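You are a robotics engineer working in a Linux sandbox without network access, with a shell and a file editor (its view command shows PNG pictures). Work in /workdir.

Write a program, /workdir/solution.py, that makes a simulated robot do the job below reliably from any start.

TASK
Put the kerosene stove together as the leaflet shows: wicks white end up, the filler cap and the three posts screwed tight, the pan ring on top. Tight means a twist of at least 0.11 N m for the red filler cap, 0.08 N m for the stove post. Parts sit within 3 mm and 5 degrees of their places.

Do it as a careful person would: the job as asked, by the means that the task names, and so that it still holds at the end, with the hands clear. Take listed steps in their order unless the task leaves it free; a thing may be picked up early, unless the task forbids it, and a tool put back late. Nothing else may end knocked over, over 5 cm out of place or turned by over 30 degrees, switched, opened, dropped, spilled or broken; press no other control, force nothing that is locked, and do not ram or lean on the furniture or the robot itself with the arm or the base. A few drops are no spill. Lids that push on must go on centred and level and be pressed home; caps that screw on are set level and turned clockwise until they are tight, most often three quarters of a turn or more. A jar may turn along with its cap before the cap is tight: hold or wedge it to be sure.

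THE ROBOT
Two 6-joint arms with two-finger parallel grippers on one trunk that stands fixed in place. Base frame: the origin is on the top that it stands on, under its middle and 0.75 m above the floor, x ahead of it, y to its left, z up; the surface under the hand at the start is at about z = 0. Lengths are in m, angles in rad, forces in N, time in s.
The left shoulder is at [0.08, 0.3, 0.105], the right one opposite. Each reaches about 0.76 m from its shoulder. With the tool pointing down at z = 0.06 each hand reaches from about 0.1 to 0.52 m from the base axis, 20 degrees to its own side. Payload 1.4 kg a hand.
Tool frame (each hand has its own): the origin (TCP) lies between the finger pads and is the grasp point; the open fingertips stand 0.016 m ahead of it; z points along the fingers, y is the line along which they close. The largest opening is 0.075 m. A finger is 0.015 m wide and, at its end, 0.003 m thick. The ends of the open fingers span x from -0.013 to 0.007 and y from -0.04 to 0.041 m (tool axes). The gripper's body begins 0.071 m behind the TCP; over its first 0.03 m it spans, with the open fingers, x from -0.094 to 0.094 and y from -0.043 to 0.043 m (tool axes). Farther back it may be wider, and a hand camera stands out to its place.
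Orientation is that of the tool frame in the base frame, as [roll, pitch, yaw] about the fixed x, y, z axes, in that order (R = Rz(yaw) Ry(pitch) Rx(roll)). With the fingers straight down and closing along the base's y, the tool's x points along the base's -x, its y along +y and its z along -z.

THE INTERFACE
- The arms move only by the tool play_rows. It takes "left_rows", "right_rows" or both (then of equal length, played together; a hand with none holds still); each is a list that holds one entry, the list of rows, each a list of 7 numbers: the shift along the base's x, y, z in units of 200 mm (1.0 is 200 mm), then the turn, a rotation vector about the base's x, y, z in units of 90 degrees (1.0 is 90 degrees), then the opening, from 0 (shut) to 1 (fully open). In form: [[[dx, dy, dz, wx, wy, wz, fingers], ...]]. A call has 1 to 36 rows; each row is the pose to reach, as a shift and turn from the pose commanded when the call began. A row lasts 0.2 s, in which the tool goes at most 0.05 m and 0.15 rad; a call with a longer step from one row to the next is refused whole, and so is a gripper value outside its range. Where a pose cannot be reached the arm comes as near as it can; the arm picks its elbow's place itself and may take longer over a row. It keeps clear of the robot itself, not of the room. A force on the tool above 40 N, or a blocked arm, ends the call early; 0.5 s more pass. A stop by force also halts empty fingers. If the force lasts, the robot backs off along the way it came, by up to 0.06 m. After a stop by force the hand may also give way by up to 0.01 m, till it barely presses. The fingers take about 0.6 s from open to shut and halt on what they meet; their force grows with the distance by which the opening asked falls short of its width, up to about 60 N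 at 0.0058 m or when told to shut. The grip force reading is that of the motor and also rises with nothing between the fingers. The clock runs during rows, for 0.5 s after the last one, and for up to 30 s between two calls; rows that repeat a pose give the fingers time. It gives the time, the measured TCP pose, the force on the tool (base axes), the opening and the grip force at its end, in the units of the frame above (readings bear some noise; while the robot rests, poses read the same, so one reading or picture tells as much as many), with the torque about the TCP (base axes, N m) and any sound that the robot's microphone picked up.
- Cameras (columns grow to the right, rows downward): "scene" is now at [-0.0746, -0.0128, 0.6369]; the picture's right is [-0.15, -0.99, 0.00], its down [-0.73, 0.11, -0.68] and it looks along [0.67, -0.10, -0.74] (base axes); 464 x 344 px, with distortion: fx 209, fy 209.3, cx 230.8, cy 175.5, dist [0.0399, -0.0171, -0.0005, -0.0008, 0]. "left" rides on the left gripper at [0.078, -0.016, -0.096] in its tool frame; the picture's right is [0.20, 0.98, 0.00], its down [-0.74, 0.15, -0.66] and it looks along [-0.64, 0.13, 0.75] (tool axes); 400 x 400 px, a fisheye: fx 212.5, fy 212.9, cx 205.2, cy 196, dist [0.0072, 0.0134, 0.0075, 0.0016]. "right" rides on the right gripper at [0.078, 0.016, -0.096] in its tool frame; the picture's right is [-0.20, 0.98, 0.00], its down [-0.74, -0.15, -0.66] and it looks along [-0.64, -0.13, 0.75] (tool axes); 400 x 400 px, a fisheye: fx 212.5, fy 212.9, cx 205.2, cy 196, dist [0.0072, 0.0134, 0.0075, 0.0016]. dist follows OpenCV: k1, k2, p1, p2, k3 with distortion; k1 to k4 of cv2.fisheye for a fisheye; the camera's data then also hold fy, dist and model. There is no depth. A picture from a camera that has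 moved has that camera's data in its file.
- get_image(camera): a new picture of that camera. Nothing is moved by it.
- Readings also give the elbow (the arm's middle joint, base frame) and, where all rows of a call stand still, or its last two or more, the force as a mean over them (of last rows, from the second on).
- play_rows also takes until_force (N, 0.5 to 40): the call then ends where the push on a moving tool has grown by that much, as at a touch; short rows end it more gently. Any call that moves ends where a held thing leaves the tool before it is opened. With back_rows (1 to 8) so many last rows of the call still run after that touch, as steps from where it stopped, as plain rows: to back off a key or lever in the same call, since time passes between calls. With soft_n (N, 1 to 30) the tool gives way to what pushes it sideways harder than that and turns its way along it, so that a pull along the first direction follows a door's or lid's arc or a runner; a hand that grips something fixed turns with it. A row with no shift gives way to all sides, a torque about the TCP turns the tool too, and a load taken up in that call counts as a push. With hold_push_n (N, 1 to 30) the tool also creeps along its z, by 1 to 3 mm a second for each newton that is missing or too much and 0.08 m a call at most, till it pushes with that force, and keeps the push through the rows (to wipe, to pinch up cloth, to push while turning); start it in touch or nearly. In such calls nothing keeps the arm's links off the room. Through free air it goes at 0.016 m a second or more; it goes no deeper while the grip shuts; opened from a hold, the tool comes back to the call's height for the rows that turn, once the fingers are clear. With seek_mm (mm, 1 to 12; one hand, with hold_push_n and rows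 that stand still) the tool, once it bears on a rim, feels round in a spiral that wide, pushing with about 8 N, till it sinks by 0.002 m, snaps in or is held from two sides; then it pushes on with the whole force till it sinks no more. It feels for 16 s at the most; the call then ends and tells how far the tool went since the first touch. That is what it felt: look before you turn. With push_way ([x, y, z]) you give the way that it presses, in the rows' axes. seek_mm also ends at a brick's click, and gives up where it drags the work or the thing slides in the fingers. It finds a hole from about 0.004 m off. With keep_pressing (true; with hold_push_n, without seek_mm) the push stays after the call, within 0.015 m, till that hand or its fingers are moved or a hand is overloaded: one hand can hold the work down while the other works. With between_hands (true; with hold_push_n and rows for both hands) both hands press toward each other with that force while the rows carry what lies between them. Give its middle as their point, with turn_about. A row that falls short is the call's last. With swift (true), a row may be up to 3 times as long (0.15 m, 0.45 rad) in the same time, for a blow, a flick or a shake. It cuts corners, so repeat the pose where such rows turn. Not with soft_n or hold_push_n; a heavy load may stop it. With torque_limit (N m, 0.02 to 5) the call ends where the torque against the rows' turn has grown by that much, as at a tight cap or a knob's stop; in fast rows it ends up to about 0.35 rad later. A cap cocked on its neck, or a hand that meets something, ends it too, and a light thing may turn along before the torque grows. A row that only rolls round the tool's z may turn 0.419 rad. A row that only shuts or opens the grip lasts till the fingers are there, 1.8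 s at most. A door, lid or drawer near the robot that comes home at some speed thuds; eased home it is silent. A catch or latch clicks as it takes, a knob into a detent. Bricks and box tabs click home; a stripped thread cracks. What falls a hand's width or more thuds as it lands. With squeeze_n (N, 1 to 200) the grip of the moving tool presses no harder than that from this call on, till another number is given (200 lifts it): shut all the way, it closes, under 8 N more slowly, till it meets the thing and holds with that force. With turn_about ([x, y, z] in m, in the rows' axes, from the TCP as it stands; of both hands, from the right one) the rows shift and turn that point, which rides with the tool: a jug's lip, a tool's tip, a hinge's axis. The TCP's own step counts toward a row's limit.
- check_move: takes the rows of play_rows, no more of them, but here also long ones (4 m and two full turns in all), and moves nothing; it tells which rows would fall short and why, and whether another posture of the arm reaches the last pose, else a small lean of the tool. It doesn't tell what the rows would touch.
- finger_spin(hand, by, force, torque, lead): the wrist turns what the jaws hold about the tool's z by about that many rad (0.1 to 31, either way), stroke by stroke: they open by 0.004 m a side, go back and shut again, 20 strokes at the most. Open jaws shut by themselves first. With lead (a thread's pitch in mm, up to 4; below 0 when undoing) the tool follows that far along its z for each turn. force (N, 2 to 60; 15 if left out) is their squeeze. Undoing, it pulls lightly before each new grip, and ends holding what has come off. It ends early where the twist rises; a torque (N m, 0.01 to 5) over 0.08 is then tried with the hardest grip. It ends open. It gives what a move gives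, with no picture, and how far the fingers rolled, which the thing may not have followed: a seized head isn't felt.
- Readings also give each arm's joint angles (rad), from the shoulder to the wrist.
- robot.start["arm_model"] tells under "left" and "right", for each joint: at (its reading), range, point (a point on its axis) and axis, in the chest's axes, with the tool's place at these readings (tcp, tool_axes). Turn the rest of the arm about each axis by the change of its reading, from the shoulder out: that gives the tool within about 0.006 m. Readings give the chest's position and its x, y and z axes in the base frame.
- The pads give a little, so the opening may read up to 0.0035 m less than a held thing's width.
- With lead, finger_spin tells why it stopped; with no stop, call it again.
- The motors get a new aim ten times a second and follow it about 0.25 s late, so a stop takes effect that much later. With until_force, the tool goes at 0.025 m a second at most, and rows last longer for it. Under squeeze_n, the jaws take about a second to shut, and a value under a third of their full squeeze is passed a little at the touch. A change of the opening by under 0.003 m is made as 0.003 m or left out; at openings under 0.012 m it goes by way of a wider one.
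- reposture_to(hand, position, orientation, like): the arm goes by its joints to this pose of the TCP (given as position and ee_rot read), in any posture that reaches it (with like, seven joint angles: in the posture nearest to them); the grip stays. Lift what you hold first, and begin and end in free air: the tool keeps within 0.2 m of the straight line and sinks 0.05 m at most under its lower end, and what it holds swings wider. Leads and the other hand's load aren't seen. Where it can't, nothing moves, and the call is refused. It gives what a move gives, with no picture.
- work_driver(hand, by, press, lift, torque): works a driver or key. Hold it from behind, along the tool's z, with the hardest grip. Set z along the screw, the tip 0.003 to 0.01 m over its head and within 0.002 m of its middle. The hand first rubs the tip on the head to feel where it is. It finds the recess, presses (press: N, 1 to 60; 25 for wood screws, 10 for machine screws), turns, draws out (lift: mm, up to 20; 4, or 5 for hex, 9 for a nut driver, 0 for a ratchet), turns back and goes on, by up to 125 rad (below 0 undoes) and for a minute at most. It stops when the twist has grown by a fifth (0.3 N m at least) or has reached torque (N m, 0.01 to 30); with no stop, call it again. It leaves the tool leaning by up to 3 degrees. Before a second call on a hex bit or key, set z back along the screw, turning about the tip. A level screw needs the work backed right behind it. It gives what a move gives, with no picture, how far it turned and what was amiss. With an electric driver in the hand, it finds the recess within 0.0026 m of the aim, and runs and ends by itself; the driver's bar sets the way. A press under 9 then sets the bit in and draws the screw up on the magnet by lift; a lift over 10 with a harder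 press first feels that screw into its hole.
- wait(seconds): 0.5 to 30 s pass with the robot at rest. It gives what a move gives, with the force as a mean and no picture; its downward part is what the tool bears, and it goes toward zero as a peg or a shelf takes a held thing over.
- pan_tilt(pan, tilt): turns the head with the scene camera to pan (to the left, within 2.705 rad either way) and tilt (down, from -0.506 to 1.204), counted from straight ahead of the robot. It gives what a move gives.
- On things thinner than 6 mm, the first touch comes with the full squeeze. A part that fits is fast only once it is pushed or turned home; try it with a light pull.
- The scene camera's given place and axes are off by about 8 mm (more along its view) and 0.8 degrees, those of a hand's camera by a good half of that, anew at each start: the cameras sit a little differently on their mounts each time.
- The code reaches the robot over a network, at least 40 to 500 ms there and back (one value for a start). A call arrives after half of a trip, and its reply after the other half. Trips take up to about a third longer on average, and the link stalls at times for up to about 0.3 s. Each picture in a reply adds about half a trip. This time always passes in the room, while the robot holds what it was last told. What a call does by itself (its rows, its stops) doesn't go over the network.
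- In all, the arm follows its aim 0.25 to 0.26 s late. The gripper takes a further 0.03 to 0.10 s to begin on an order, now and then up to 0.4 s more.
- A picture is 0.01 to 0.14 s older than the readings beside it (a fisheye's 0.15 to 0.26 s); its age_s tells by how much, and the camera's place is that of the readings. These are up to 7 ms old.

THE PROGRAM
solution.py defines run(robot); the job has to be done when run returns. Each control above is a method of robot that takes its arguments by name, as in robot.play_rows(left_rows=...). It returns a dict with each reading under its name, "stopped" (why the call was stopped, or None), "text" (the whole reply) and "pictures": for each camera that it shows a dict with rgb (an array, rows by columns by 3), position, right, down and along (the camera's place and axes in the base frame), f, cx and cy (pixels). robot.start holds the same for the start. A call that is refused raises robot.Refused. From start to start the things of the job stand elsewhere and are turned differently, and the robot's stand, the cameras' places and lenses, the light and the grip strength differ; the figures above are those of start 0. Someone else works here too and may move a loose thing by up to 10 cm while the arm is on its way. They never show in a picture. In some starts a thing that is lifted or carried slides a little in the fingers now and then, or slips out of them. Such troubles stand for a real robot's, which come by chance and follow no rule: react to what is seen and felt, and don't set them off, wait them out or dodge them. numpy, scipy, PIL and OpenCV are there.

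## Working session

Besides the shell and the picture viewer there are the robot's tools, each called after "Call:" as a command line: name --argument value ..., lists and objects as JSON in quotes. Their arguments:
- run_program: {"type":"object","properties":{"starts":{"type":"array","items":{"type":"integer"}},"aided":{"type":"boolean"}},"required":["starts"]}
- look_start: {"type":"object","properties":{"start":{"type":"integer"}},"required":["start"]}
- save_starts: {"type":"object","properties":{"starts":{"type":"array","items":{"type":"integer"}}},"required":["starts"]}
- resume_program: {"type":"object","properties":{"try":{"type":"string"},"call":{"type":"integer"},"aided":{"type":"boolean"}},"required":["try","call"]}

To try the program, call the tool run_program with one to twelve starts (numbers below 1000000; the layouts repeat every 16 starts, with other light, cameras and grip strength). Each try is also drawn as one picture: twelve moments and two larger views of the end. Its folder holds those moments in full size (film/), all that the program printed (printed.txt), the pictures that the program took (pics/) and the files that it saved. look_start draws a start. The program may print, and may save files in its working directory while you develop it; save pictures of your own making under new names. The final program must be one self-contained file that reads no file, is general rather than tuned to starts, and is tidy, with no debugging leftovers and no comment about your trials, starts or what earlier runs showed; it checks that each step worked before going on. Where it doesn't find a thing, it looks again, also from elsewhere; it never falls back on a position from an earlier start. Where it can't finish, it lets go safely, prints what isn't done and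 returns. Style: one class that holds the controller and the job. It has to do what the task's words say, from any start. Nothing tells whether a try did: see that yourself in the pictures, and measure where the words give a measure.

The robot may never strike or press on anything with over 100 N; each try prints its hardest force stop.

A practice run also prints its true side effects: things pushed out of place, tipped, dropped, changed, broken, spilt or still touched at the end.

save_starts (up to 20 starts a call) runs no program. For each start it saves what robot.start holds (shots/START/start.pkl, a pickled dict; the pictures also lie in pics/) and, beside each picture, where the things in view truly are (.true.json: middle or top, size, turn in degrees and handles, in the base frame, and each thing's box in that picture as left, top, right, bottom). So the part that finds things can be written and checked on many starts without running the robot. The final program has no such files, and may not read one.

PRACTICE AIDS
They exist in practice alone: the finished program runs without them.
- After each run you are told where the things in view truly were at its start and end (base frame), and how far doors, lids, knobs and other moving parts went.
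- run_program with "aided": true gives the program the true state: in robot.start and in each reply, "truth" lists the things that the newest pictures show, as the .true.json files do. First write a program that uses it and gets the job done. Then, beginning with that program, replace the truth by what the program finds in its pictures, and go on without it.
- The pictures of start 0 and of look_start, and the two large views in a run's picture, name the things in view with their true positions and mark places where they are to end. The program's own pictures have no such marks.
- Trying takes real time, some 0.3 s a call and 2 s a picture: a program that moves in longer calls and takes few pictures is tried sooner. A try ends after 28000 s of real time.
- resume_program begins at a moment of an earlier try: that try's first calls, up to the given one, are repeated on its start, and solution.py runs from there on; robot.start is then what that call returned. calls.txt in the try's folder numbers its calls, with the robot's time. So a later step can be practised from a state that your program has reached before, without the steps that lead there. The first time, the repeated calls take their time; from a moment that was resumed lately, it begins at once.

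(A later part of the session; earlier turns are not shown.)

```bash
cd /workdir && cat src/i_hand.py src/j_job.py
```

```text
    # Handling parts

    def ease(self, arm, poses, heights, gap, ignore=None):
        """How well the hand can take each of the poses and come down to it: clear of things and of its joints' limits."""
        q, margin = joints_for(arm, raised(poses[..., None, :, :], np.array(heights)))
        room = np.full(margin.shape, -1.0)
        room[margin > 0] = self.room(arm, q[margin > 0], hand_balls(arm, gap), ignore)
        room, margin, roll = room.min(-1), margin.min(-1), np.abs(q[..., 5]).max(-1)
        return (np.minimum(room / 0.015, 1) + 2 * np.minimum(room / 0.004 - 1, 0) - 0.1 * roll ** 2
                + np.minimum(margin, 0.3) + 4 * np.minimum(margin - 0.2, 0) + 20 * np.minimum(margin - 0.08, 0))

    def plan(self, arm, body, site):
        """The best way for an arm to take a part and to put it at its site: the grip, and how both are turned."""
        hold = HOLDS[body.kind]
        turns = yawed(np.arange(0, 2 * np.pi - 0.01, SYMMETRY.get(body.kind, 10 * DEG)))
        sites = site @ (turns if body.kind == "ring" else yawed(np.arange(36) * 10 * DEG))
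        if body.kind == "ring":
            spots = [(polar(0.058, FINS[0], hold.height), FINS[0] + flip) for flip in (0, np.pi)]
        else:
            spots = [([0, side * hold.wall, hold.height], 0.0) for side in ((-1, 1) if hold.wall else (0,))]
        options = []
        for pitch in hold.pitches:
            for place, heading in spots:
                grip = pointing(place, heading, pitch) @ make_pose(-PINCH)
                taking = self.ease(arm, body.pose @ turns @ grip, (0, 0.04), hold.opening, body)
                putting = self.ease(arm, self.tank.pose @ sites @ grip, (hold.rest, hold.entry + 0.01, hold.over), hold.release, body)
                sweep = 0
                if hold.turns:
                    turning = self.ease(arm, self.tank.pose @ sites @ grip, (hold.seat, hold.rest), hold.release, body)
                    wide, short = [np.min([np.roll(turning, k) for k in range(-n, n + 1)], 0) for n in (6, 3)]
                    putting, sweep = np.minimum(putting, np.maximum(wide, short - 0.8)), (wide > short - 0.8) * 60 + 60
                best = putting.argmax()
                score = min(taking.max(), putting[best]) + 0.2 * (taking.max() + putting[best]) + min(2 * arm.side * spot(body.pose)[1], 0.2)
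                options.append(Data(score=score, arm=arm, body=body, grip=grip, turn=turns[taking.argmax()], site=sites[best],
                                    sweep=np.broadcast_to(sweep, len(sites))[best] * DEG, screwed=False))
        return max(options, key=lambda option: option.score)

    def pick(self, plan):
        """Grips a loose part."""
        arm, body, hold = plan.arm, plan.body, HOLDS[plan.body.kind]
        body.pose = body.pose @ plan.turn
        arm.opening = hold.opening
        self.make_way(arm, body.pose @ plan.grip)
        self.travel(arm, raised(body.pose @ plan.grip, 0.04))
        view = self.look(arm)
        track(body, [view], self.world(), spread(0.0018, 0.001, rise=0.0005, yaw=0.03 * (body.kind in SYMMETRY)))
        if certainty(body, [view], self.world()) < 0.3:
            self.forget(body)
            raise RuntimeError(f"the {hold.name} isn't where it was")
        body.origin, goal = body.pose, body.pose @ plan.grip
        self.glide(arm, raised(goal, 0.002), 0.5)
        self.settle(arm, goal, PINCH, 0.0018)
        self.set_fingers(arm, 0.0, squeeze_n=hold.squeeze)
        self.forget(body)
        if not self.grips(arm, body):
            raise RuntimeError(f"the {arm.hand} hand missed the {hold.name}")
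        slip = move_between(inverse(plan.grip), inverse(tool_pose(arm)) @ body.pose)
        arm.held, arm.grip = body, moved(inverse(plan.grip), slip * [1, 0, 1, 0, 1, 0])

    def lift_clear(self, arm):
        """Raises the held part off the board, out of the rack or off the stove."""
        foot = within(self.tank.pose, spot(tool_pose(arm) @ arm.grip))
        level = HOLDS[arm.held.kind].over if np.hypot(*foot[:2]) < 0.12 else spot(arm.held.origin)[2] - BOARD_LEVEL + 0.045
        self.lift(arm, max(level - foot[2], 0.005))

    def goal(self, arm, site, level):
        """The tool's pose that brings the held part's foot to a level over its site."""
        return self.tank.pose @ raised(site, level) @ inverse(arm.grip)

    def dip(self, arm, q, depth):
        """The joint angles that lower the part by the shoulder alone, which keeps it in line better than all joints do."""
        pose, pivots, axes = true_chain(arm, q)
        return q - AXES[1] * depth / jacobian(spot(pose @ arm.grip), pivots, axes)[2, 1]

    def line_up(self, arm, site, backdrops):
        """Brings the held part to where a dip takes it into its guide."""
        hold = HOLDS[arm.held.kind]
        for _ in range(4):
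            self.find_held(arm, *backdrops)
            height = np.clip(within(self.tank.pose, spot(arm.held.pose))[2] - hold.entry, 0.005, 0.011)
            goal = tool_pose(arm, self.dip(arm, joints_for(arm, self.goal(arm, site, hold.entry), arm.q)[0], -height))
            miss = np.linalg.norm(move_between(arm.held.pose, goal @ arm.grip) * [1, 1, 0.5, 0.05, 0.05, 0.02])
            if miss > 0.006:
                self.glide(arm, goal, 0.3)
            self.settle(arm, goal, spot(arm.grip), hold.play, hold.levers)
            if miss < 0.002 + hold.play:
                return

    def put(self, plan):
        """Brings the held part to its site and lowers it onto its guide."""
        arm, body, site, hold = plan.arm, plan.body, plan.site, HOLDS[plan.body.kind]
        stops = joints_for(arm, np.array([self.goal(arm, site, level) for level in (hold.entry, hold.over)]))[0]
        self.watch(self.other(arm), placed(self.tank.pose, spot(site) + hold.entry * UP), stops)
        behind = self.look(self.other(arm))
        self.travel(arm, self.goal(arm, site, hold.over))
        body.pose = tool_pose(arm) @ arm.grip
        before = self.see_stove(arm)
        if not (before.sure or self.see_stove(self.other(arm)).sure):
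            raise RuntimeError("the stove isn't where it was")
        if hold.over > hold.entry + 0.04:
            before.pose = eye_pose(arm)
            track(body, [before], self.world(), self.grip_spread(arm))
            arm.grip = inverse(tool_pose(arm)) @ body.pose
        for attempt in range(4):
            aside = moved(site, np.r_[polar(0.0008 * (attempt > 1), 2.1 * attempt), 0, 0, 0])
            self.glide(arm, self.goal(arm, aside, hold.entry + 0.011), 0.5)
            self.line_up(arm, aside, (before, behind))
            height = within(self.tank.pose, spot(tool_pose(arm) @ arm.grip))[2] - hold.entry
            self.follow(arm, np.array([arm.q, self.dip(arm, arm.q, height + 0.006)]), 0.15, free=False)
            self.glide(arm, self.goal(arm, aside, hold.rest - 0.003), 0.3, free=False)
            self.find_held(arm, before, behind)
            miss = move_between(raised(site, hold.entry), inverse(self.tank.pose) @ body.pose)
            if miss[2] < -0.4 * min(hold.entry - hold.rest, 0.015) and np.hypot(*miss[:2]) < 0.004:
                return
        raise RuntimeError(f"the {hold.name} won't go on")

    def let_go(self, arm, opening):
        arm.held = None
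        self.set_fingers(arm, opening)
        self.lift(arm, 0.04)
        arm.bias = np.eye(4)

    def set_down(self, arm):
        """Puts the held part back where it was taken from."""
        body, arm.bias = arm.held, np.eye(4)
        goal = body.origin @ inverse(arm.grip)
        self.make_way(arm, goal)
        self.travel(arm, raised(goal, 0.04))
        self.glide(arm, raised(goal, 0.001), 0.4)
        body.pose = body.origin
        self.loose.append(body)
        self.let_go(arm, HOLDS[body.kind].opening)

    def stroke(self, plan, end, level, pace, **options):
        """Swings the hand round a screwed part's axis, to an angle from the middle of its sweep; tells how far it went."""
        def angle():
            return yaw_of(inverse(self.tank.pose @ plan.site) @ tool_pose(plan.arm) @ plan.arm.grip)

        start = angle()
        goals = self.goal(plan.arm, plan.site @ yawed(np.linspace(start, end, 16)), level)
        self.trace(plan.arm, goals, pace, free=False, **options)
        return start - angle()

    def screw(self, plan):
        """Runs a part down its thread with a light grip, then twists it with a firm one until it turns no further.

        It is tight when two strokes running are stopped, or when the firm grip has slid round it after a stop.
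        """
        arm, hold, half = plan.arm, HOLDS[plan.body.kind], plan.sweep / 2
        self.park(self.other(arm))
        arm.held = None
        self.loose.append(plan.body)
        length, turned, stops = hold.turns * 2 * np.pi, 0.0, []
        while turned < length + (150 if any(stops) else 420) * DEG:
            level = np.interp(turned + half, [0, length], [hold.rest, hold.seat])
            arm.opening = 0.0
            if turned + plan.sweep < length - 10 * DEG:
                angle = self.stroke(plan, -half, level, 2.4, swift=True, squeeze_n=15)
            else:
                angle = self.stroke(plan, -half, level, 1.2, torque_limit=TIGHT, squeeze_n=30)
            stops.append("torque" in str(self.reply["stopped"]))
            if stops[-2:] == [True, True] and angle < 15 * DEG:
                break
            if not self.grips(arm, plan.body):
                raise RuntimeError(f"the {hold.name} has left its thread")
            turned += max(angle, 0.1)
            arm.opening = hold.release
            self.stroke(plan, half, level, 3.2, swift=True)
        plan.screwed = True

    # The job

    def forget(self, body):
        self.loose = [other for other in self.loose if other is not body]

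    def lacks(self, kind):
        bodies = self.world() + [arm.held for arm in self.arms if arm.held]
        return sum(body.kind == kind for body in bodies) < sum(step[0] == kind for step in STEPS)

    def near(self, place, site, distance):
        return np.hypot(*within(self.tank.pose @ site, place)[:2]) < distance

    def check_seat(self, plan):
        """Looks for a part at its site. It counts as fitted if it sits right, and as loose if it is there otherwise."""
        body, hold = plan.body, HOLDS[plan.body.kind]
        self.forget(body)
        seat = body.pose = self.tank.pose @ raised(plan.site, hold.seat)
        views = [self.see_stove(arm) for arm in self.arms]
        track(body, views, self.world(), spread(0.0012, 0.012, rise=0.003, yaw=0.2 * (body.kind == "post")))
        miss = move_between(seat, body.pose)
        if certainty(body, views, self.world()) < 0.3:
            print(f"the {hold.name} isn't at its site")
            return False
        if miss[2] > 0.003 or np.hypot(*miss[:2]) > 0.004 or np.hypot(*miss[3:5]) > 4 * DEG or (hold.turns and not plan.screwed):
            print(f"the {hold.name} isn't home")
            self.loose.append(body)
            return False
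        body.pose = seat @ yawed(miss[5])
        self.fitted.append(body)
        self.follow_stove(views)
        return True

    def choose(self, kind, site, last_seen):
        """The best plan for the next part of a kind; one that is at the site already comes first."""
        if self.lacks(kind):
            self.look_for(kind, last_seen)
        bodies = [body for body in self.loose if body.kind == kind]
        if not bodies:
            raise RuntimeError(f"no {HOLDS[kind].name} is to be found")
        there = [body for body in bodies if self.near(spot(body.pose), site, 0.015)]
        plan = max((self.plan(arm, body, site) for arm in self.arms for body in there or bodies), key=lambda plan: plan.score)
        plan.on_thread = bool(there and HOLDS[kind].turns)
        if plan.on_thread:
            plan.body.pose, plan.turn = self.tank.pose @ raised(plan.site, within(self.tank.pose, spot(plan.body.pose))[2]), np.eye(4)
        return plan

    def back_off(self, plan):
        """Gets clear after a mishap and makes sure of where the stove is."""
        arm = plan.arm
        if arm.held:
            self.lift_clear(arm)
        elif arm.opening == 0 or spot(tool_pose(arm))[2] < 0.2:
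            self.let_go(arm, max(arm.opening, HOLDS[plan.body.kind].release))
        arm.bias = np.eye(4)
        self.find_stove()

    def mount(self, kind, site):
        """Fetches a part of a kind and fits it at its site, with a few tries."""
        hold, plan, last_seen = HOLDS[kind], None, spot(self.tank.pose)
        for attempt in range(7):
            try:
                if plan:
                    last_seen = spot(tool_pose(plan.arm))
                    self.back_off(plan)
                    if attempt in (2, 4) and plan.arm.held:
                        self.set_down(plan.arm)
                    if self.lacks(kind) and self.near(last_seen, site, 0.09) and self.check_seat(plan):
                        return
                if not (plan and plan.arm.held):
                    plan = self.choose(kind, site, last_seen)
                    self.pick(plan)
                    if not plan.on_thread:
                        self.lift_clear(plan.arm)
                if not plan.on_thread:
                    self.put(plan)
                if hold.turns:
                    self.screw(plan)
                self.let_go(plan.arm, hold.release)
                if self.check_seat(plan):
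                    return
            except RuntimeError as trouble:
                print(trouble)
        raise RuntimeError(f"the {hold.name} can't be fitted")

    def withdraw(self, arm):
        """Leaves a hand empty and clear of the stove."""
        for attempt in range(3):
            try:
                if attempt:
                    self.lift(arm, 0.02)
                if arm.held:
                    self.set_down(arm)
                elif arm.opening == 0:
                    self.let_go(arm, arm.gap + 0.012)
                return self.park(arm)
            except (RuntimeError, self.robot.Refused) as trouble:
                print(trouble)

    def build(self):
        """Does the leaflet's steps in their order, and says which are left if one of them fails."""
        try:
            self.survey(self.learn_arms())
            for kind, place in STEPS:
                self.mount(kind, make_pose(place * [1, 1, 0]))
        except (RuntimeError, self.robot.Refused) as trouble:
            print(f"Stopped: {trouble}. Not fitted:", ", ".join(HOLDS[kind].name for kind, _ in STEPS[len(self.fitted):]))
        else:
            print("The stove is assembled.")
        for arm in self.arms if self.tank else ():
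            self.withdraw(arm)


def run(robot):
    StoveBuilder(robot).build()
```

```bash
cd /workdir && cat dev/harness.py dev/full.py dev/w.py dev/sub.py; for f in g12 g13 g14 g15 g16; do echo "--- $f"; cat dev/$f.py; done; cat dev/seg.sh dev/lg.sh; ls runs runs/013* | head -50; df -h . | tail -1
```

```text
# ---- dev harness (not part of the solution) ----
import pickle, time, os, glob, traceback
np.set_printoptions(precision=4, suppress=True, linewidth=170, legacy='1.25')
LOG = []
def say(*a):
    with open('log.txt', 'a') as f: __import__('builtins').print('[%d]' % Spy.count, *a, file=f)
class Spy:
    count = 0
    def __init__(s, robot): s.robot = robot; s.start = robot.start; s.Refused = robot.Refused; s.last = robot.start; s.truth = robot.start.get('truth')
    def __getattr__(s, name):
        def call(**kw):
            o = getattr(s.robot, name)(**kw); Spy.count += 1
            d = dict(o)
            if d.get('pictures'): d['pictures'] = {c: {**p, 'rgb': cv2.imencode('.png', np.asarray(p['rgb'], np.uint8))[1]} for c, p in d['pictures'].items()}
            with open('log.pkl', 'ab') as f: pickle.dump((Spy.count, name, kw, d), f)
            LOG.append(name)
            if 'left_position' in o: s.last = o
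            if o.get('truth'): s.truth = o['truth']
            odd = {k: o[k] for k in o if k not in s.start and k not in ('taken', 'truth') and 'joints allow' not in k and 'mean force' not in k or k == 'stopped' and o[k]}
            if odd: say('  !!', name, odd)
            return o
        return call
def checkpoint(b, name):
    pickle.dump((Spy.count, {k: v for k, v in b.__dict__.items() if k not in ('robot', 'reply')}), open(f'cp_{name}.pkl', 'wb')); say('checkpoint', name)
def restore(robot, path):
    b = StoveBuilder.__new__(StoveBuilder); Spy.count, d = pickle.load(open(path, 'rb')); b.__dict__.update(d); b.robot = robot; b.reply = robot.start
    for body in b.world() + [a.held for a in b.arms if a.held]: body.shape = SHAPES[body.kind]
    return b
def watch(name, after=None):
    f = getattr(StoveBuilder, name)
    def g(self, *a, **k):
        n, t = Spy.count, time.process_time(); r = f(self, *a, **k)
        say(name, 'calls', Spy.count - n, 'cpu %.1f' % (time.process_time() - t), after(self, r, *a, **k) if after else ''); return r
    setattr(StoveBuilder, name, g)
def mm(m): return (np.r_[m[:3] * 1000, m[3:] / DEG]).round(1)
def run(robot):
    spy = Spy(robot); t = time.time(); pickle.dump(robot.start, open('log.pkl', 'wb'))
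    try: experiment(spy)
    except Exception: say(traceback.format_exc()); print(traceback.format_exc()[-600:])
    finally:
        print('calls', Spy.count, 'pics', LOG.count('get_image'), 'real', round(time.time() - t), 'cpu', round(time.process_time()), 'MB', __import__('resource').getrusage(0).ru_maxrss // 1000)
NAMES = {'wick tube':'wick','wide pierced sleeve':'wide','narrow pierced sleeve':'narrow','black pan ring':'ring','heat shield':'shield','flame spreader':'spreader','red filler cap':'cap','stove post':'post'}
def START(): return int(os.getcwd().split('start')[-1].split('_')[0].split('/')[0])
def known_layout(b):
    B = lambda k, x, y, z=0.: make_body(k, b.tank.pose @ make_pose([x - .32, y, z]))
    b.loose = []; b.add_loose([B('cap', .365, .185), B('narrow', .255, -.245), B('wide', .27, -.355), B('shield', .385, .32), B('spreader', .23, -.165), B('ring', .44, -.275)] + [B('post', .487, y) for y in (.08, 0, -.08)] + [B('wick', .26, .17 + .042 * i, .027) for i in range(6)])
def part(b, kind): return [x for x in b.loose if x.kind == kind][0]
def tell(b, name):
    T = [t for t in b.robot.truth or [] if NAMES.get(t['name'], 'tank') == name and t['name'] in list(NAMES) + ['stove tank']]
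    say('   truth', name, [{k: v for k, v in t.items() if k not in ('name', 'size', 'box')} for t in T if np.hypot(t['centre'][0] - .32, t['centre'][1]) < .16])
VIEWS = []
def keep_views(b, tag, views, bodies):
    import copy
    VIEWS.append((Spy.count, tag, [Data(**{k: (v.astype(np.uint8) if k == 'rgb' else v) for k, v in w.__dict__.items() if k not in ('smooth', 'grain', 'arm')}) for w in views], [Data(kind=x.kind, pose=x.pose) for x in bodies], [Data(kind=x.kind, pose=x.pose) for x in b.world()]))
    with open('views.pkl', 'ab') as f: pickle.dump(VIEWS.pop(), f)
    return ''
def az(T): return round(yaw_of(T @ yawed(np.pi)) / DEG)
def rel(b, pose): return mm(move_between(np.eye(4), inverse(b.tank.pose) @ pose))
def truth_near(b, body):
    T = b.robot.truth or []; tank = [t for t in T if t['name'] == 'stove tank']
    T = [t for t in T if NAMES.get(t['name']) == body.kind]
    if not T or not tank: return ''
    c = np.array(tank[0]['centre'][:2]); t = min(T, key=lambda t: np.linalg.norm(t['centre'][:2] - c - within(b.tank.pose, spot(body.pose))[:2]))
    return 'TRUE', ((t['centre'][:2] - c) * 1000).round(), round(t['foot_top_z'][0] * 1000 - 9), 'tilt', t['tilt'], 'yaw', t['yaw'], 'tank', c, tank[0]['yaw']
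def standard_watches():
    G = globals(); R = []
    def wrap(name, after):
        f = G[name]
        def g(*a, **k):
            r = f(*a, **k); after(r, *a, **k); return r
        G[name] = g
    wrap('register', lambda r, view, *a: R.append('%s%d/%d' % ('' if r else 'UNSURE', view.matched, view.visible)))
    def regs(): out = 'reg ' + ' '.join(R[-4:]); R.clear(); return out
    C = []
    wrap('certainty', lambda r, body, views, world: C.append((r, views, body.pose)))
    G['print'] = lambda *a, **k: (say('PRINT', *a), __import__('builtins').print(*a, **k))
    watch('travel', lambda b, r, arm, goal: (arm.hand, mm(move_between(goal, tool_pose(arm)))[:3], 't', b.robot.last['time_s']))
    watch('glide', lambda b, r, arm, goal, *a, **k: (arm.hand, r, mm(move_between(goal, tool_pose(arm)))))
    watch('lift', lambda b, r, arm, h: (arm.hand, round(h, 3), 'z', spot(tool_pose(arm))[2].round(3)))
    watch('settle', lambda b, r, arm, goal, point, *a: mm(move_between(goal @ make_pose(point), tool_pose(arm) @ make_pose(point))))
    watch('set_fingers', lambda b, r, arm, *a, **k: (arm.hand, 'gap', arm.gap, b.robot.last[arm.hand + '_grasp_force']))
    watch('stroke', lambda b, r, P, end, level, *a, **k: (not b.reply['stopped'], round(r / DEG), 'F' * ('torque_limit' in k), 'gap', P.arm.gap, mm(move_between(b.tank.pose @ raised(P.site, level), tool_pose(P.arm) @ P.arm.grip))[:5], 't', b.robot.last['time_s']))
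    watch('survey', lambda b, r, v: [(x.kind, rel(b, x.pose)[:2]) for x in b.loose if x.kind != 'rack'])
    watch('look_for', lambda b, r, kind, p: [(x.kind, rel(b, x.pose)) for x in b.loose if x.kind == kind])
    watch('find_stove', lambda b, r: (mm(move_between(np.eye(4), b.tank.pose)), regs()))
    f = StoveBuilder.pick
    def pick(b, P):
        x = P.body; say('=== PICK', x.kind, P.arm.hand, 'score %.2f' % P.score, 'pitch %.0f' % (np.arccos(-P.grip[2, 2]) / DEG), 'az', az(x.pose @ P.turn @ P.grip), az(P.site @ P.grip), 'sweep', round(P.sweep / DEG), rel(b, x.pose)[:3], 't', b.robot.last['time_s']); C.clear()
        try: f(b, P)
        finally:
            if C: say('picked', 'cert %.2f' % C[-1][0], rel(b, x.pose), 'gap', P.arm.gap, truth_near(b, x)[:5], keep_views(b, 'pick', C[-1][1], [x]))
    StoveBuilder.pick = pick
    watch('find_held', lambda b, r, arm, *a: (regs(), [(v.matched, v.visible) for v in r], 'at', rel(b, arm.held.pose), 'pinch', mm(np.r_[within(arm.grip, PINCH), 0, 0, 0])[:3], truth_near(b, arm.held)[:5], keep_views(b, 'held', r, [arm.held])))
    watch('put', lambda b, r, P: ('t', b.robot.last['time_s']))
    g = StoveBuilder.check_seat
    def seat(b, P):
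        C.clear(); S = b.tank.pose @ raised(P.site, HOLDS[P.body.kind].seat)
        try: return g(b, P)
        finally:
            if C: say('SEAT', P.body.kind, regs(), 'cert %.2f' % C[-1][0], mm(move_between(S, C[-1][2])), truth_near(b, P.body), 'mine', mm(move_between(np.eye(4), b.tank.pose))[[0, 1, 5]], 't', b.robot.last['time_s'], keep_views(b, 'seat', C[-1][1], [P.body]))
    StoveBuilder.check_seat = seat
    m = StoveBuilder.mount
    def mount(b, kind, site): checkpoint(b, 'step%d' % len(b.fitted)); m(b, kind, site)
    StoveBuilder.mount = mount
def experiment(robot):
    standard_watches(); StoveBuilder(robot).build()
import pickle,glob,time,sys,json,os
open('/workdir/tmp/all.py','w').write(''.join(open(_f).read() for _f in sorted(glob.glob('/workdir/src/[a-z]_*.py')))); exec(compile(open('/workdir/tmp/all.py').read(),'/workdir/tmp/all.py','exec'))
sys.path.insert(0,'/workdir/dev'); from mont import mont; from zoom import zoom
np.set_printoptions(precision=4,suppress=True,linewidth=170,legacy='1.25')
def start(i): return pickle.load(open(f'/workdir/shots/{i}/start.pkl','rb'))
def truth(i): return json.load(open(glob.glob(f'/workdir/shots/{i}/pics/*scene.true.json')[0]))['things']
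def draw(v,bodies,world=None,box=None,s=3,gamma=.65,spacing=3,mask=True,size=None):
    H,W=v.rgb.shape[:2]; x0,y0,x1,y1=[int(a) for a in (box or (0,0,W,H))]; x0=max(x0,0);y0=max(y0,0)
    if size: s=size/(x1-x0)
    z=zoom(v.rgb.astype(np.uint8),x0,y0,x1,y1,s,gamma,0); C=[(255,0,255),(0,255,255),(255,255,0),(255,0,0),(0,80,255)]
    for i,b in enumerate(bodies):
        P=shown(b,v,world or bodies,spacing)[0]
        if not len(P): continue
        for u,w in project(v,P[in_sight(v,P)] if mask else P): cv2.circle(z,(int((u-x0+.5)*s*16-8),int((w-y0+.5)*s*16-8)),13,C[i%5],-1,cv2.LINE_AA,4)
    return z
def around(v,p,r=50):
    u,w=project(v,np.array(p)); u=int(np.clip(u,r,v.rgb.shape[1]-r)); w=int(np.clip(w,r,v.rgb.shape[0]-r)); return (u-r,w-r,u+r,w+r)

def lastrun(k=-1): return sorted(glob.glob('/workdir/runs/*'),key=lambda p:(int(os.path.basename(p).split('_')[0]),os.path.getmtime(p)))[k]
def mm(m): return (np.r_[m[:3] * 1000, m[3:] / DEG]).round(1)
def show(ims,cols=3,labels=None): mont(ims,'/workdir/tmp/a.png',cols,labels=labels)
def stream(path):
    with open(path,'rb') as f:
        while True:
            try: yield pickle.load(f)
            except EOFError: return
def load(run): return [(n,tag,views,[make_body(x.kind,x.pose) for x in bodies],[make_body(x.kind,x.pose) for x in world]) for n,tag,views,bodies,world in stream(f'/workdir/runs/{run}/views.pkl')]
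def load_log(run):
    L=list(stream(f'/workdir/runs/{run}/log.pkl'))
    if len(L)==1 and isinstance(L[0],tuple): return L[0]
    for l in L[1:]:
        for p in (l[3].get('pictures') or {}).values(): p['rgb']=cv2.imdecode(p['rgb'],1)
    return L[0],L[1:]
def revive(v):
    w=make_view(dict(rgb=v.rgb,right=v.pose[:3,0],down=v.pose[:3,1],along=v.pose[:3,2],position=spot(v.pose),f=v.focal[0],fy=v.focal[1],cx=v.centre[0],cy=v.centre[1],dist=v.dist,model='fisheye' if v.fisheye else ''))
    w.free=v.free.copy(); return w
NAMES = {'wick tube':'wick','wide pierced sleeve':'wide','narrow pierced sleeve':'narrow','black pan ring':'ring','heat shield':'shield','flame spreader':'spreader','red filler cap':'cap','stove post':'post','stove tank':'tank'}
def builder(run,cp='step0'):
    b=StoveBuilder.__new__(StoveBuilder); n,d=pickle.load(open(f'/workdir/runs/{run}/cp_{cp}.pkl','rb')); b.__dict__.update(d)
    for x in b.world(): x.halo=0; x.shape=SHAPES[x.kind]
    for a in b.arms: a.adrift=False
    return b
def all_views(run,upto=1e9,since=0):
    """every hand picture of a run as (call, view), posed by the calibrated arms"""
    b=builder(run); st,LOG=load_log(run); out=[]
    for a in b.arms: a.q=a.rest
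    for n,name,kw,o in LOG:
        if n>upto: break
        if 'left_position' in o:
            for a in b.arms: a.q=joints_for(a,read_pose(o,a.hand),a.q,as_read=True)[0]; a.gap=o[a.hand+'_finger_gap']
        if name=='get_image' and kw['camera']!='scene' and n>=since:
            b.robot=Data(get_image=lambda camera:o); v=b.look(b.arms[kw['camera']=='right']); v.truth=o.get('truth'); v.tool=[tool_pose(a) for a in b.arms]; out.append((n,v))
    return b,st,out
def true_bodies(b,things):
    T=[t for t in things if t['name']=='stove tank'][0]; base=b.tank.pose@make_pose([-T['centre'][0],-T['centre'][1],-.009])
    return [make_body(NAMES[t['name']],base@yawed((t['yaw']+90)*DEG,[*t['centre'][:2],t['foot_top_z'][0]])) for t in things if t['name'] in NAMES and t['name']!='stove tank']
def scatter(series,xr,yr,title='',size=260,step=(10,5),line=False):
    im=np.full((size,size,3),255,np.uint8); X=lambda x:int((x-xr[0])/(xr[1]-xr[0])*size); Y=lambda y:int(size-(y-yr[0])/(yr[1]-yr[0])*size)
    for x in np.arange(np.ceil(xr[0]/step[0])*step[0],xr[1],step[0]): cv2.line(im,(X(x),0),(X(x),size),(120,)*3 if abs(x)<1e-9 else (225,)*3)
    for y in np.arange(np.ceil(yr[0]/step[1])*step[1],yr[1],step[1]): cv2.line(im,(0,Y(y)),(size,Y(y)),(120,)*3 if abs(y)<1e-9 else (225,)*3)
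    for s,c in zip(series,[(200,0,0),(0,0,220),(0,150,0),(200,120,0),(150,0,150),(0,150,150)]):
        for x,y in s: cv2.circle(im,(X(x),Y(y)),2,c,-1)
    cv2.putText(im,title,(25,12),0,.4,(0,0,0)); cv2.rectangle(im,(0,0),(size-1,size-1),(0,0,0)); return im
def sub(path, *pairs):
    s=open(path).read()
    for a,b in pairs:
        assert s.count(a)==1,(path,a,s.count(a))
        s=s.replace(a,b)
    open(path,'w').write(s)
--- g12
import sys,re,glob
for f in sorted(glob.glob(f'/workdir/runs/{sys.argv[1]}*/log.txt')):
    outs=[]; 
    for l in open(f,errors='ignore'):
        if 'PICK cap' in l or 'PICK post' in l: w=l.split(); outs.append([w[3][0]+w[4][0]+w[w.index('sweep')+1],0])
        if ' stroke ' in l:
            m=re.search(r"\((True|False), (-?\d+), '(F?)'",l); a=int(m[2])
            if a>0 or m[3]: outs[-1][1]+=a
            if m[3]: outs[-1].append(f"{a}{'' if m[1]=='True' else '!(%d)'%outs[-1][1]}")
    print(f.split('/')[-2][9:],' | '.join(' '.join([o[0]]+o[2:]) for o in outs))
--- g13
exec(open('/workdir/dev/w.py').read())
for run in sorted(glob.glob(f'/workdir/runs/{sys.argv[1]}*')):
    run=os.path.basename(run); S=stream(f'/workdir/runs/{run}/log.pkl'); next(S); print(run)
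    last=None; pend=None
    def near(T):
        tk=[t for t in T if t['name']=='stove tank']
        if not tk: return None
        tk=tk[0]; out={'tank':(np.round(np.array(tk['centre'][:2])*1000).tolist(),tk['yaw'])}
        for t in T:
            d=np.array(t['centre'][:2])-tk['centre'][:2]
            if NAMES.get(t['name']) in('cap','post') and np.hypot(*d)<.11: out[NAMES[t['name']]+str(round(np.arctan2(d[1],d[0])/DEG/60)%6)]=(round(t['foot_top_z'][0]*1000-9),t['yaw'],t['tilt'])
        return out
    for n,name,kw,o in S:
        if kw.get('swift') and pend is None: pend=(n,last)
        if o.get('truth') and name=='get_image':
            x=near(o['truth'])
            if x:
                last=x
                if pend:
                    print('  ',pend[0],n,{k:(pend[1].get(k),x[k]) for k in x if pend[1].get(k)!=x[k]}); pend=None
--- g14
exec(open('/workdir/dev/w.py').read())
run=sys.argv[1]; want=[int(a) for a in sys.argv[2:]]; ims=[]; lab=[]
for n,tag,views,bodies,world in stream(f'/workdir/runs/{run}/views.pkl'):
    if n in want:
        bodies=[make_body(x.kind,x.pose) for x in bodies]; world=[make_body(x.kind,x.pose) for x in world]
        for v in views[:2]:
            v=revive(v); b=bodies[0]; c=spot(b.pose)+UP*b.shape.height/2; r=int(np.clip(1.5*max(b.shape.radius,b.shape.height/2)*212/np.linalg.norm(c-spot(v.pose))+25,45,190))
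            ims.append(draw(v,bodies+[world[0]],bodies+world,around(v,c,r),size=520)); lab.append(f'{n} {tag}')
show(ims,2 if len(ims)<=4 else 3,lab)
--- g15
# re-tracks held parts of a run from scattered priors
exec(open('/workdir/dev/w.py').read()); import re
kinds=sys.argv[2].split(','); rng=np.random.default_rng(1)
for run in sorted(glob.glob(f'/workdir/runs/{sys.argv[1]}*')):
    run=os.path.basename(run); tr={int(l[1:l.index(']')]):re.sub(r"[][(),']|array",'',l[l.index('TRUE')+5:]).strip() for l in open(f'/workdir/runs/{run}/log.txt') if 'find_held' in l and 'TRUE' in l}; seen={}
    for n,tag,views,bodies,world in stream(f'/workdir/runs/{run}/views.pkl'):
        k=bodies[0].kind
        if tag!='held' or k not in kinds: continue
        seen[k]=seen.get(k,0)+1
        if seen[k]>4: continue
        views=[revive(v) for v in views]; world=[make_body(x.kind,x.pose) for x in world]; out=[]
        for rep in range(2):
            b=make_body(k,moved(bodies[0].pose,rng.normal(size=6)*[.001,.001,.001,.015,.015,0])); V=[Data(**vars(v)) for v in views]
            track(b,V,world,spread(.002,.025,yaw=.01)); r=inverse(world[0].pose)@b.pose; t=np.arccos(r[2,2])
            out.append(f"{(placed(r,UP*b.shape.height/2)[:2]*1000).round(1)} low {1000*(r[2,3]-np.sin(t)*b.shape.radius):.1f} tilt {t/DEG:.1f} {V[0].matched}/{V[0].visible} {V[1].matched}/{V[1].visible}")
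        print(run[4:],n,k,'|',' | '.join(out),'| TRUE',re.sub(' +',' ',tr.get(n,'')))
--- g16
exec(open('/workdir/dev/w.py').read())
ims=[]
for s in (16,18,19,20,22,24,29,31):
    got={}
    for n,tag,views,bodies,world in stream(f'/workdir/runs/013_start{s}/views.pkl'):
        if bodies[0].kind=='wick' and tag in('held','seat') and sum(x.kind=='wick' and abs(x.pose[2,3]-.069)<.003 for x in world)>=2 and tag not in got:
            got[tag]=1
            for v in views:
                v=revive(v); x0,y0,x1,y1=around(v,spot(bodies[0].pose)+UP*(.045 if tag=='seat' else .02),32)
                r,g,b=v.smooth.transpose(2,0,1); m=np.minimum(r,g); brass=(m-b)/(m+b+10)
                a=zoom(v.rgb.astype(np.uint8),x0,y0,x1,y1,2.6,.8,0); c=zoom(np.dstack([np.clip(brass/.8,0,1)*255]*3).astype(np.uint8),x0,y0,x1,y1,2.6,1,0)
                ims.append(np.hstack([a,c]))
        if len(got)==2: break
show(ims,4)
#!/bin/sh
# seg.sh RUN FROMCALL TOCALL [width]: the log between two calls
awk -v a=$2 -v b=$3 '{n=substr($1,2)+0; if(n>=a && n<=b) print}' /workdir/runs/$1/log.txt | sed -E "s/array//g; s/ cpu [0-9.]+//; s/[][(),']//g; s/ +/ /g; s/ None//; s/calls /c/" | cut -c1-${4:-170}
#!/bin/sh
# lg.sh RUN [from line] [width]: a compact log
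sed -n "${2:-1},\$p" runs/$1/log.txt | sed -E "s/array//g; s/ cpu [0-9.]+//; s/[][(),']//g; s/ +/ /g; s/ None//; s/centre: //g; s/foot_top_z: /ft /g; s/calls /c/" | cut -c1-${3:-200}
runs:
002_start1
003_start1
004_start2
004_start3
004_start5
005_start2
006_start2
007_start2
008_start2
008_start3
008_start5
008_start6
009_start1
010_start1
011_start2
011_start3
011_start5
011_start6
012_start0
012_start10
012_start11
012_start12
012_start15
012_start4
012_start7
012_start9
013_start16
013_start17
013_start18
013_start19
013_start20
013_start21
013_start22
013_start24
013_start27
013_start28
013_start29
013_start31

runs/013_start16:
calls.txt
cp_step0.pkl
cp_step1.pkl
cp_step2.pkl
film
film.png
log.pkl
log.txt
pics
/dev/vda        252G  8.1G   74G  10% /
```

```bash
cd /workdir && cp -r src old/src_013 && time python3 dev/g16.py 2>&1 | tail -3
```

```text
real	0m1.123s
user	0m1.030s
sys	0m0.199s
```

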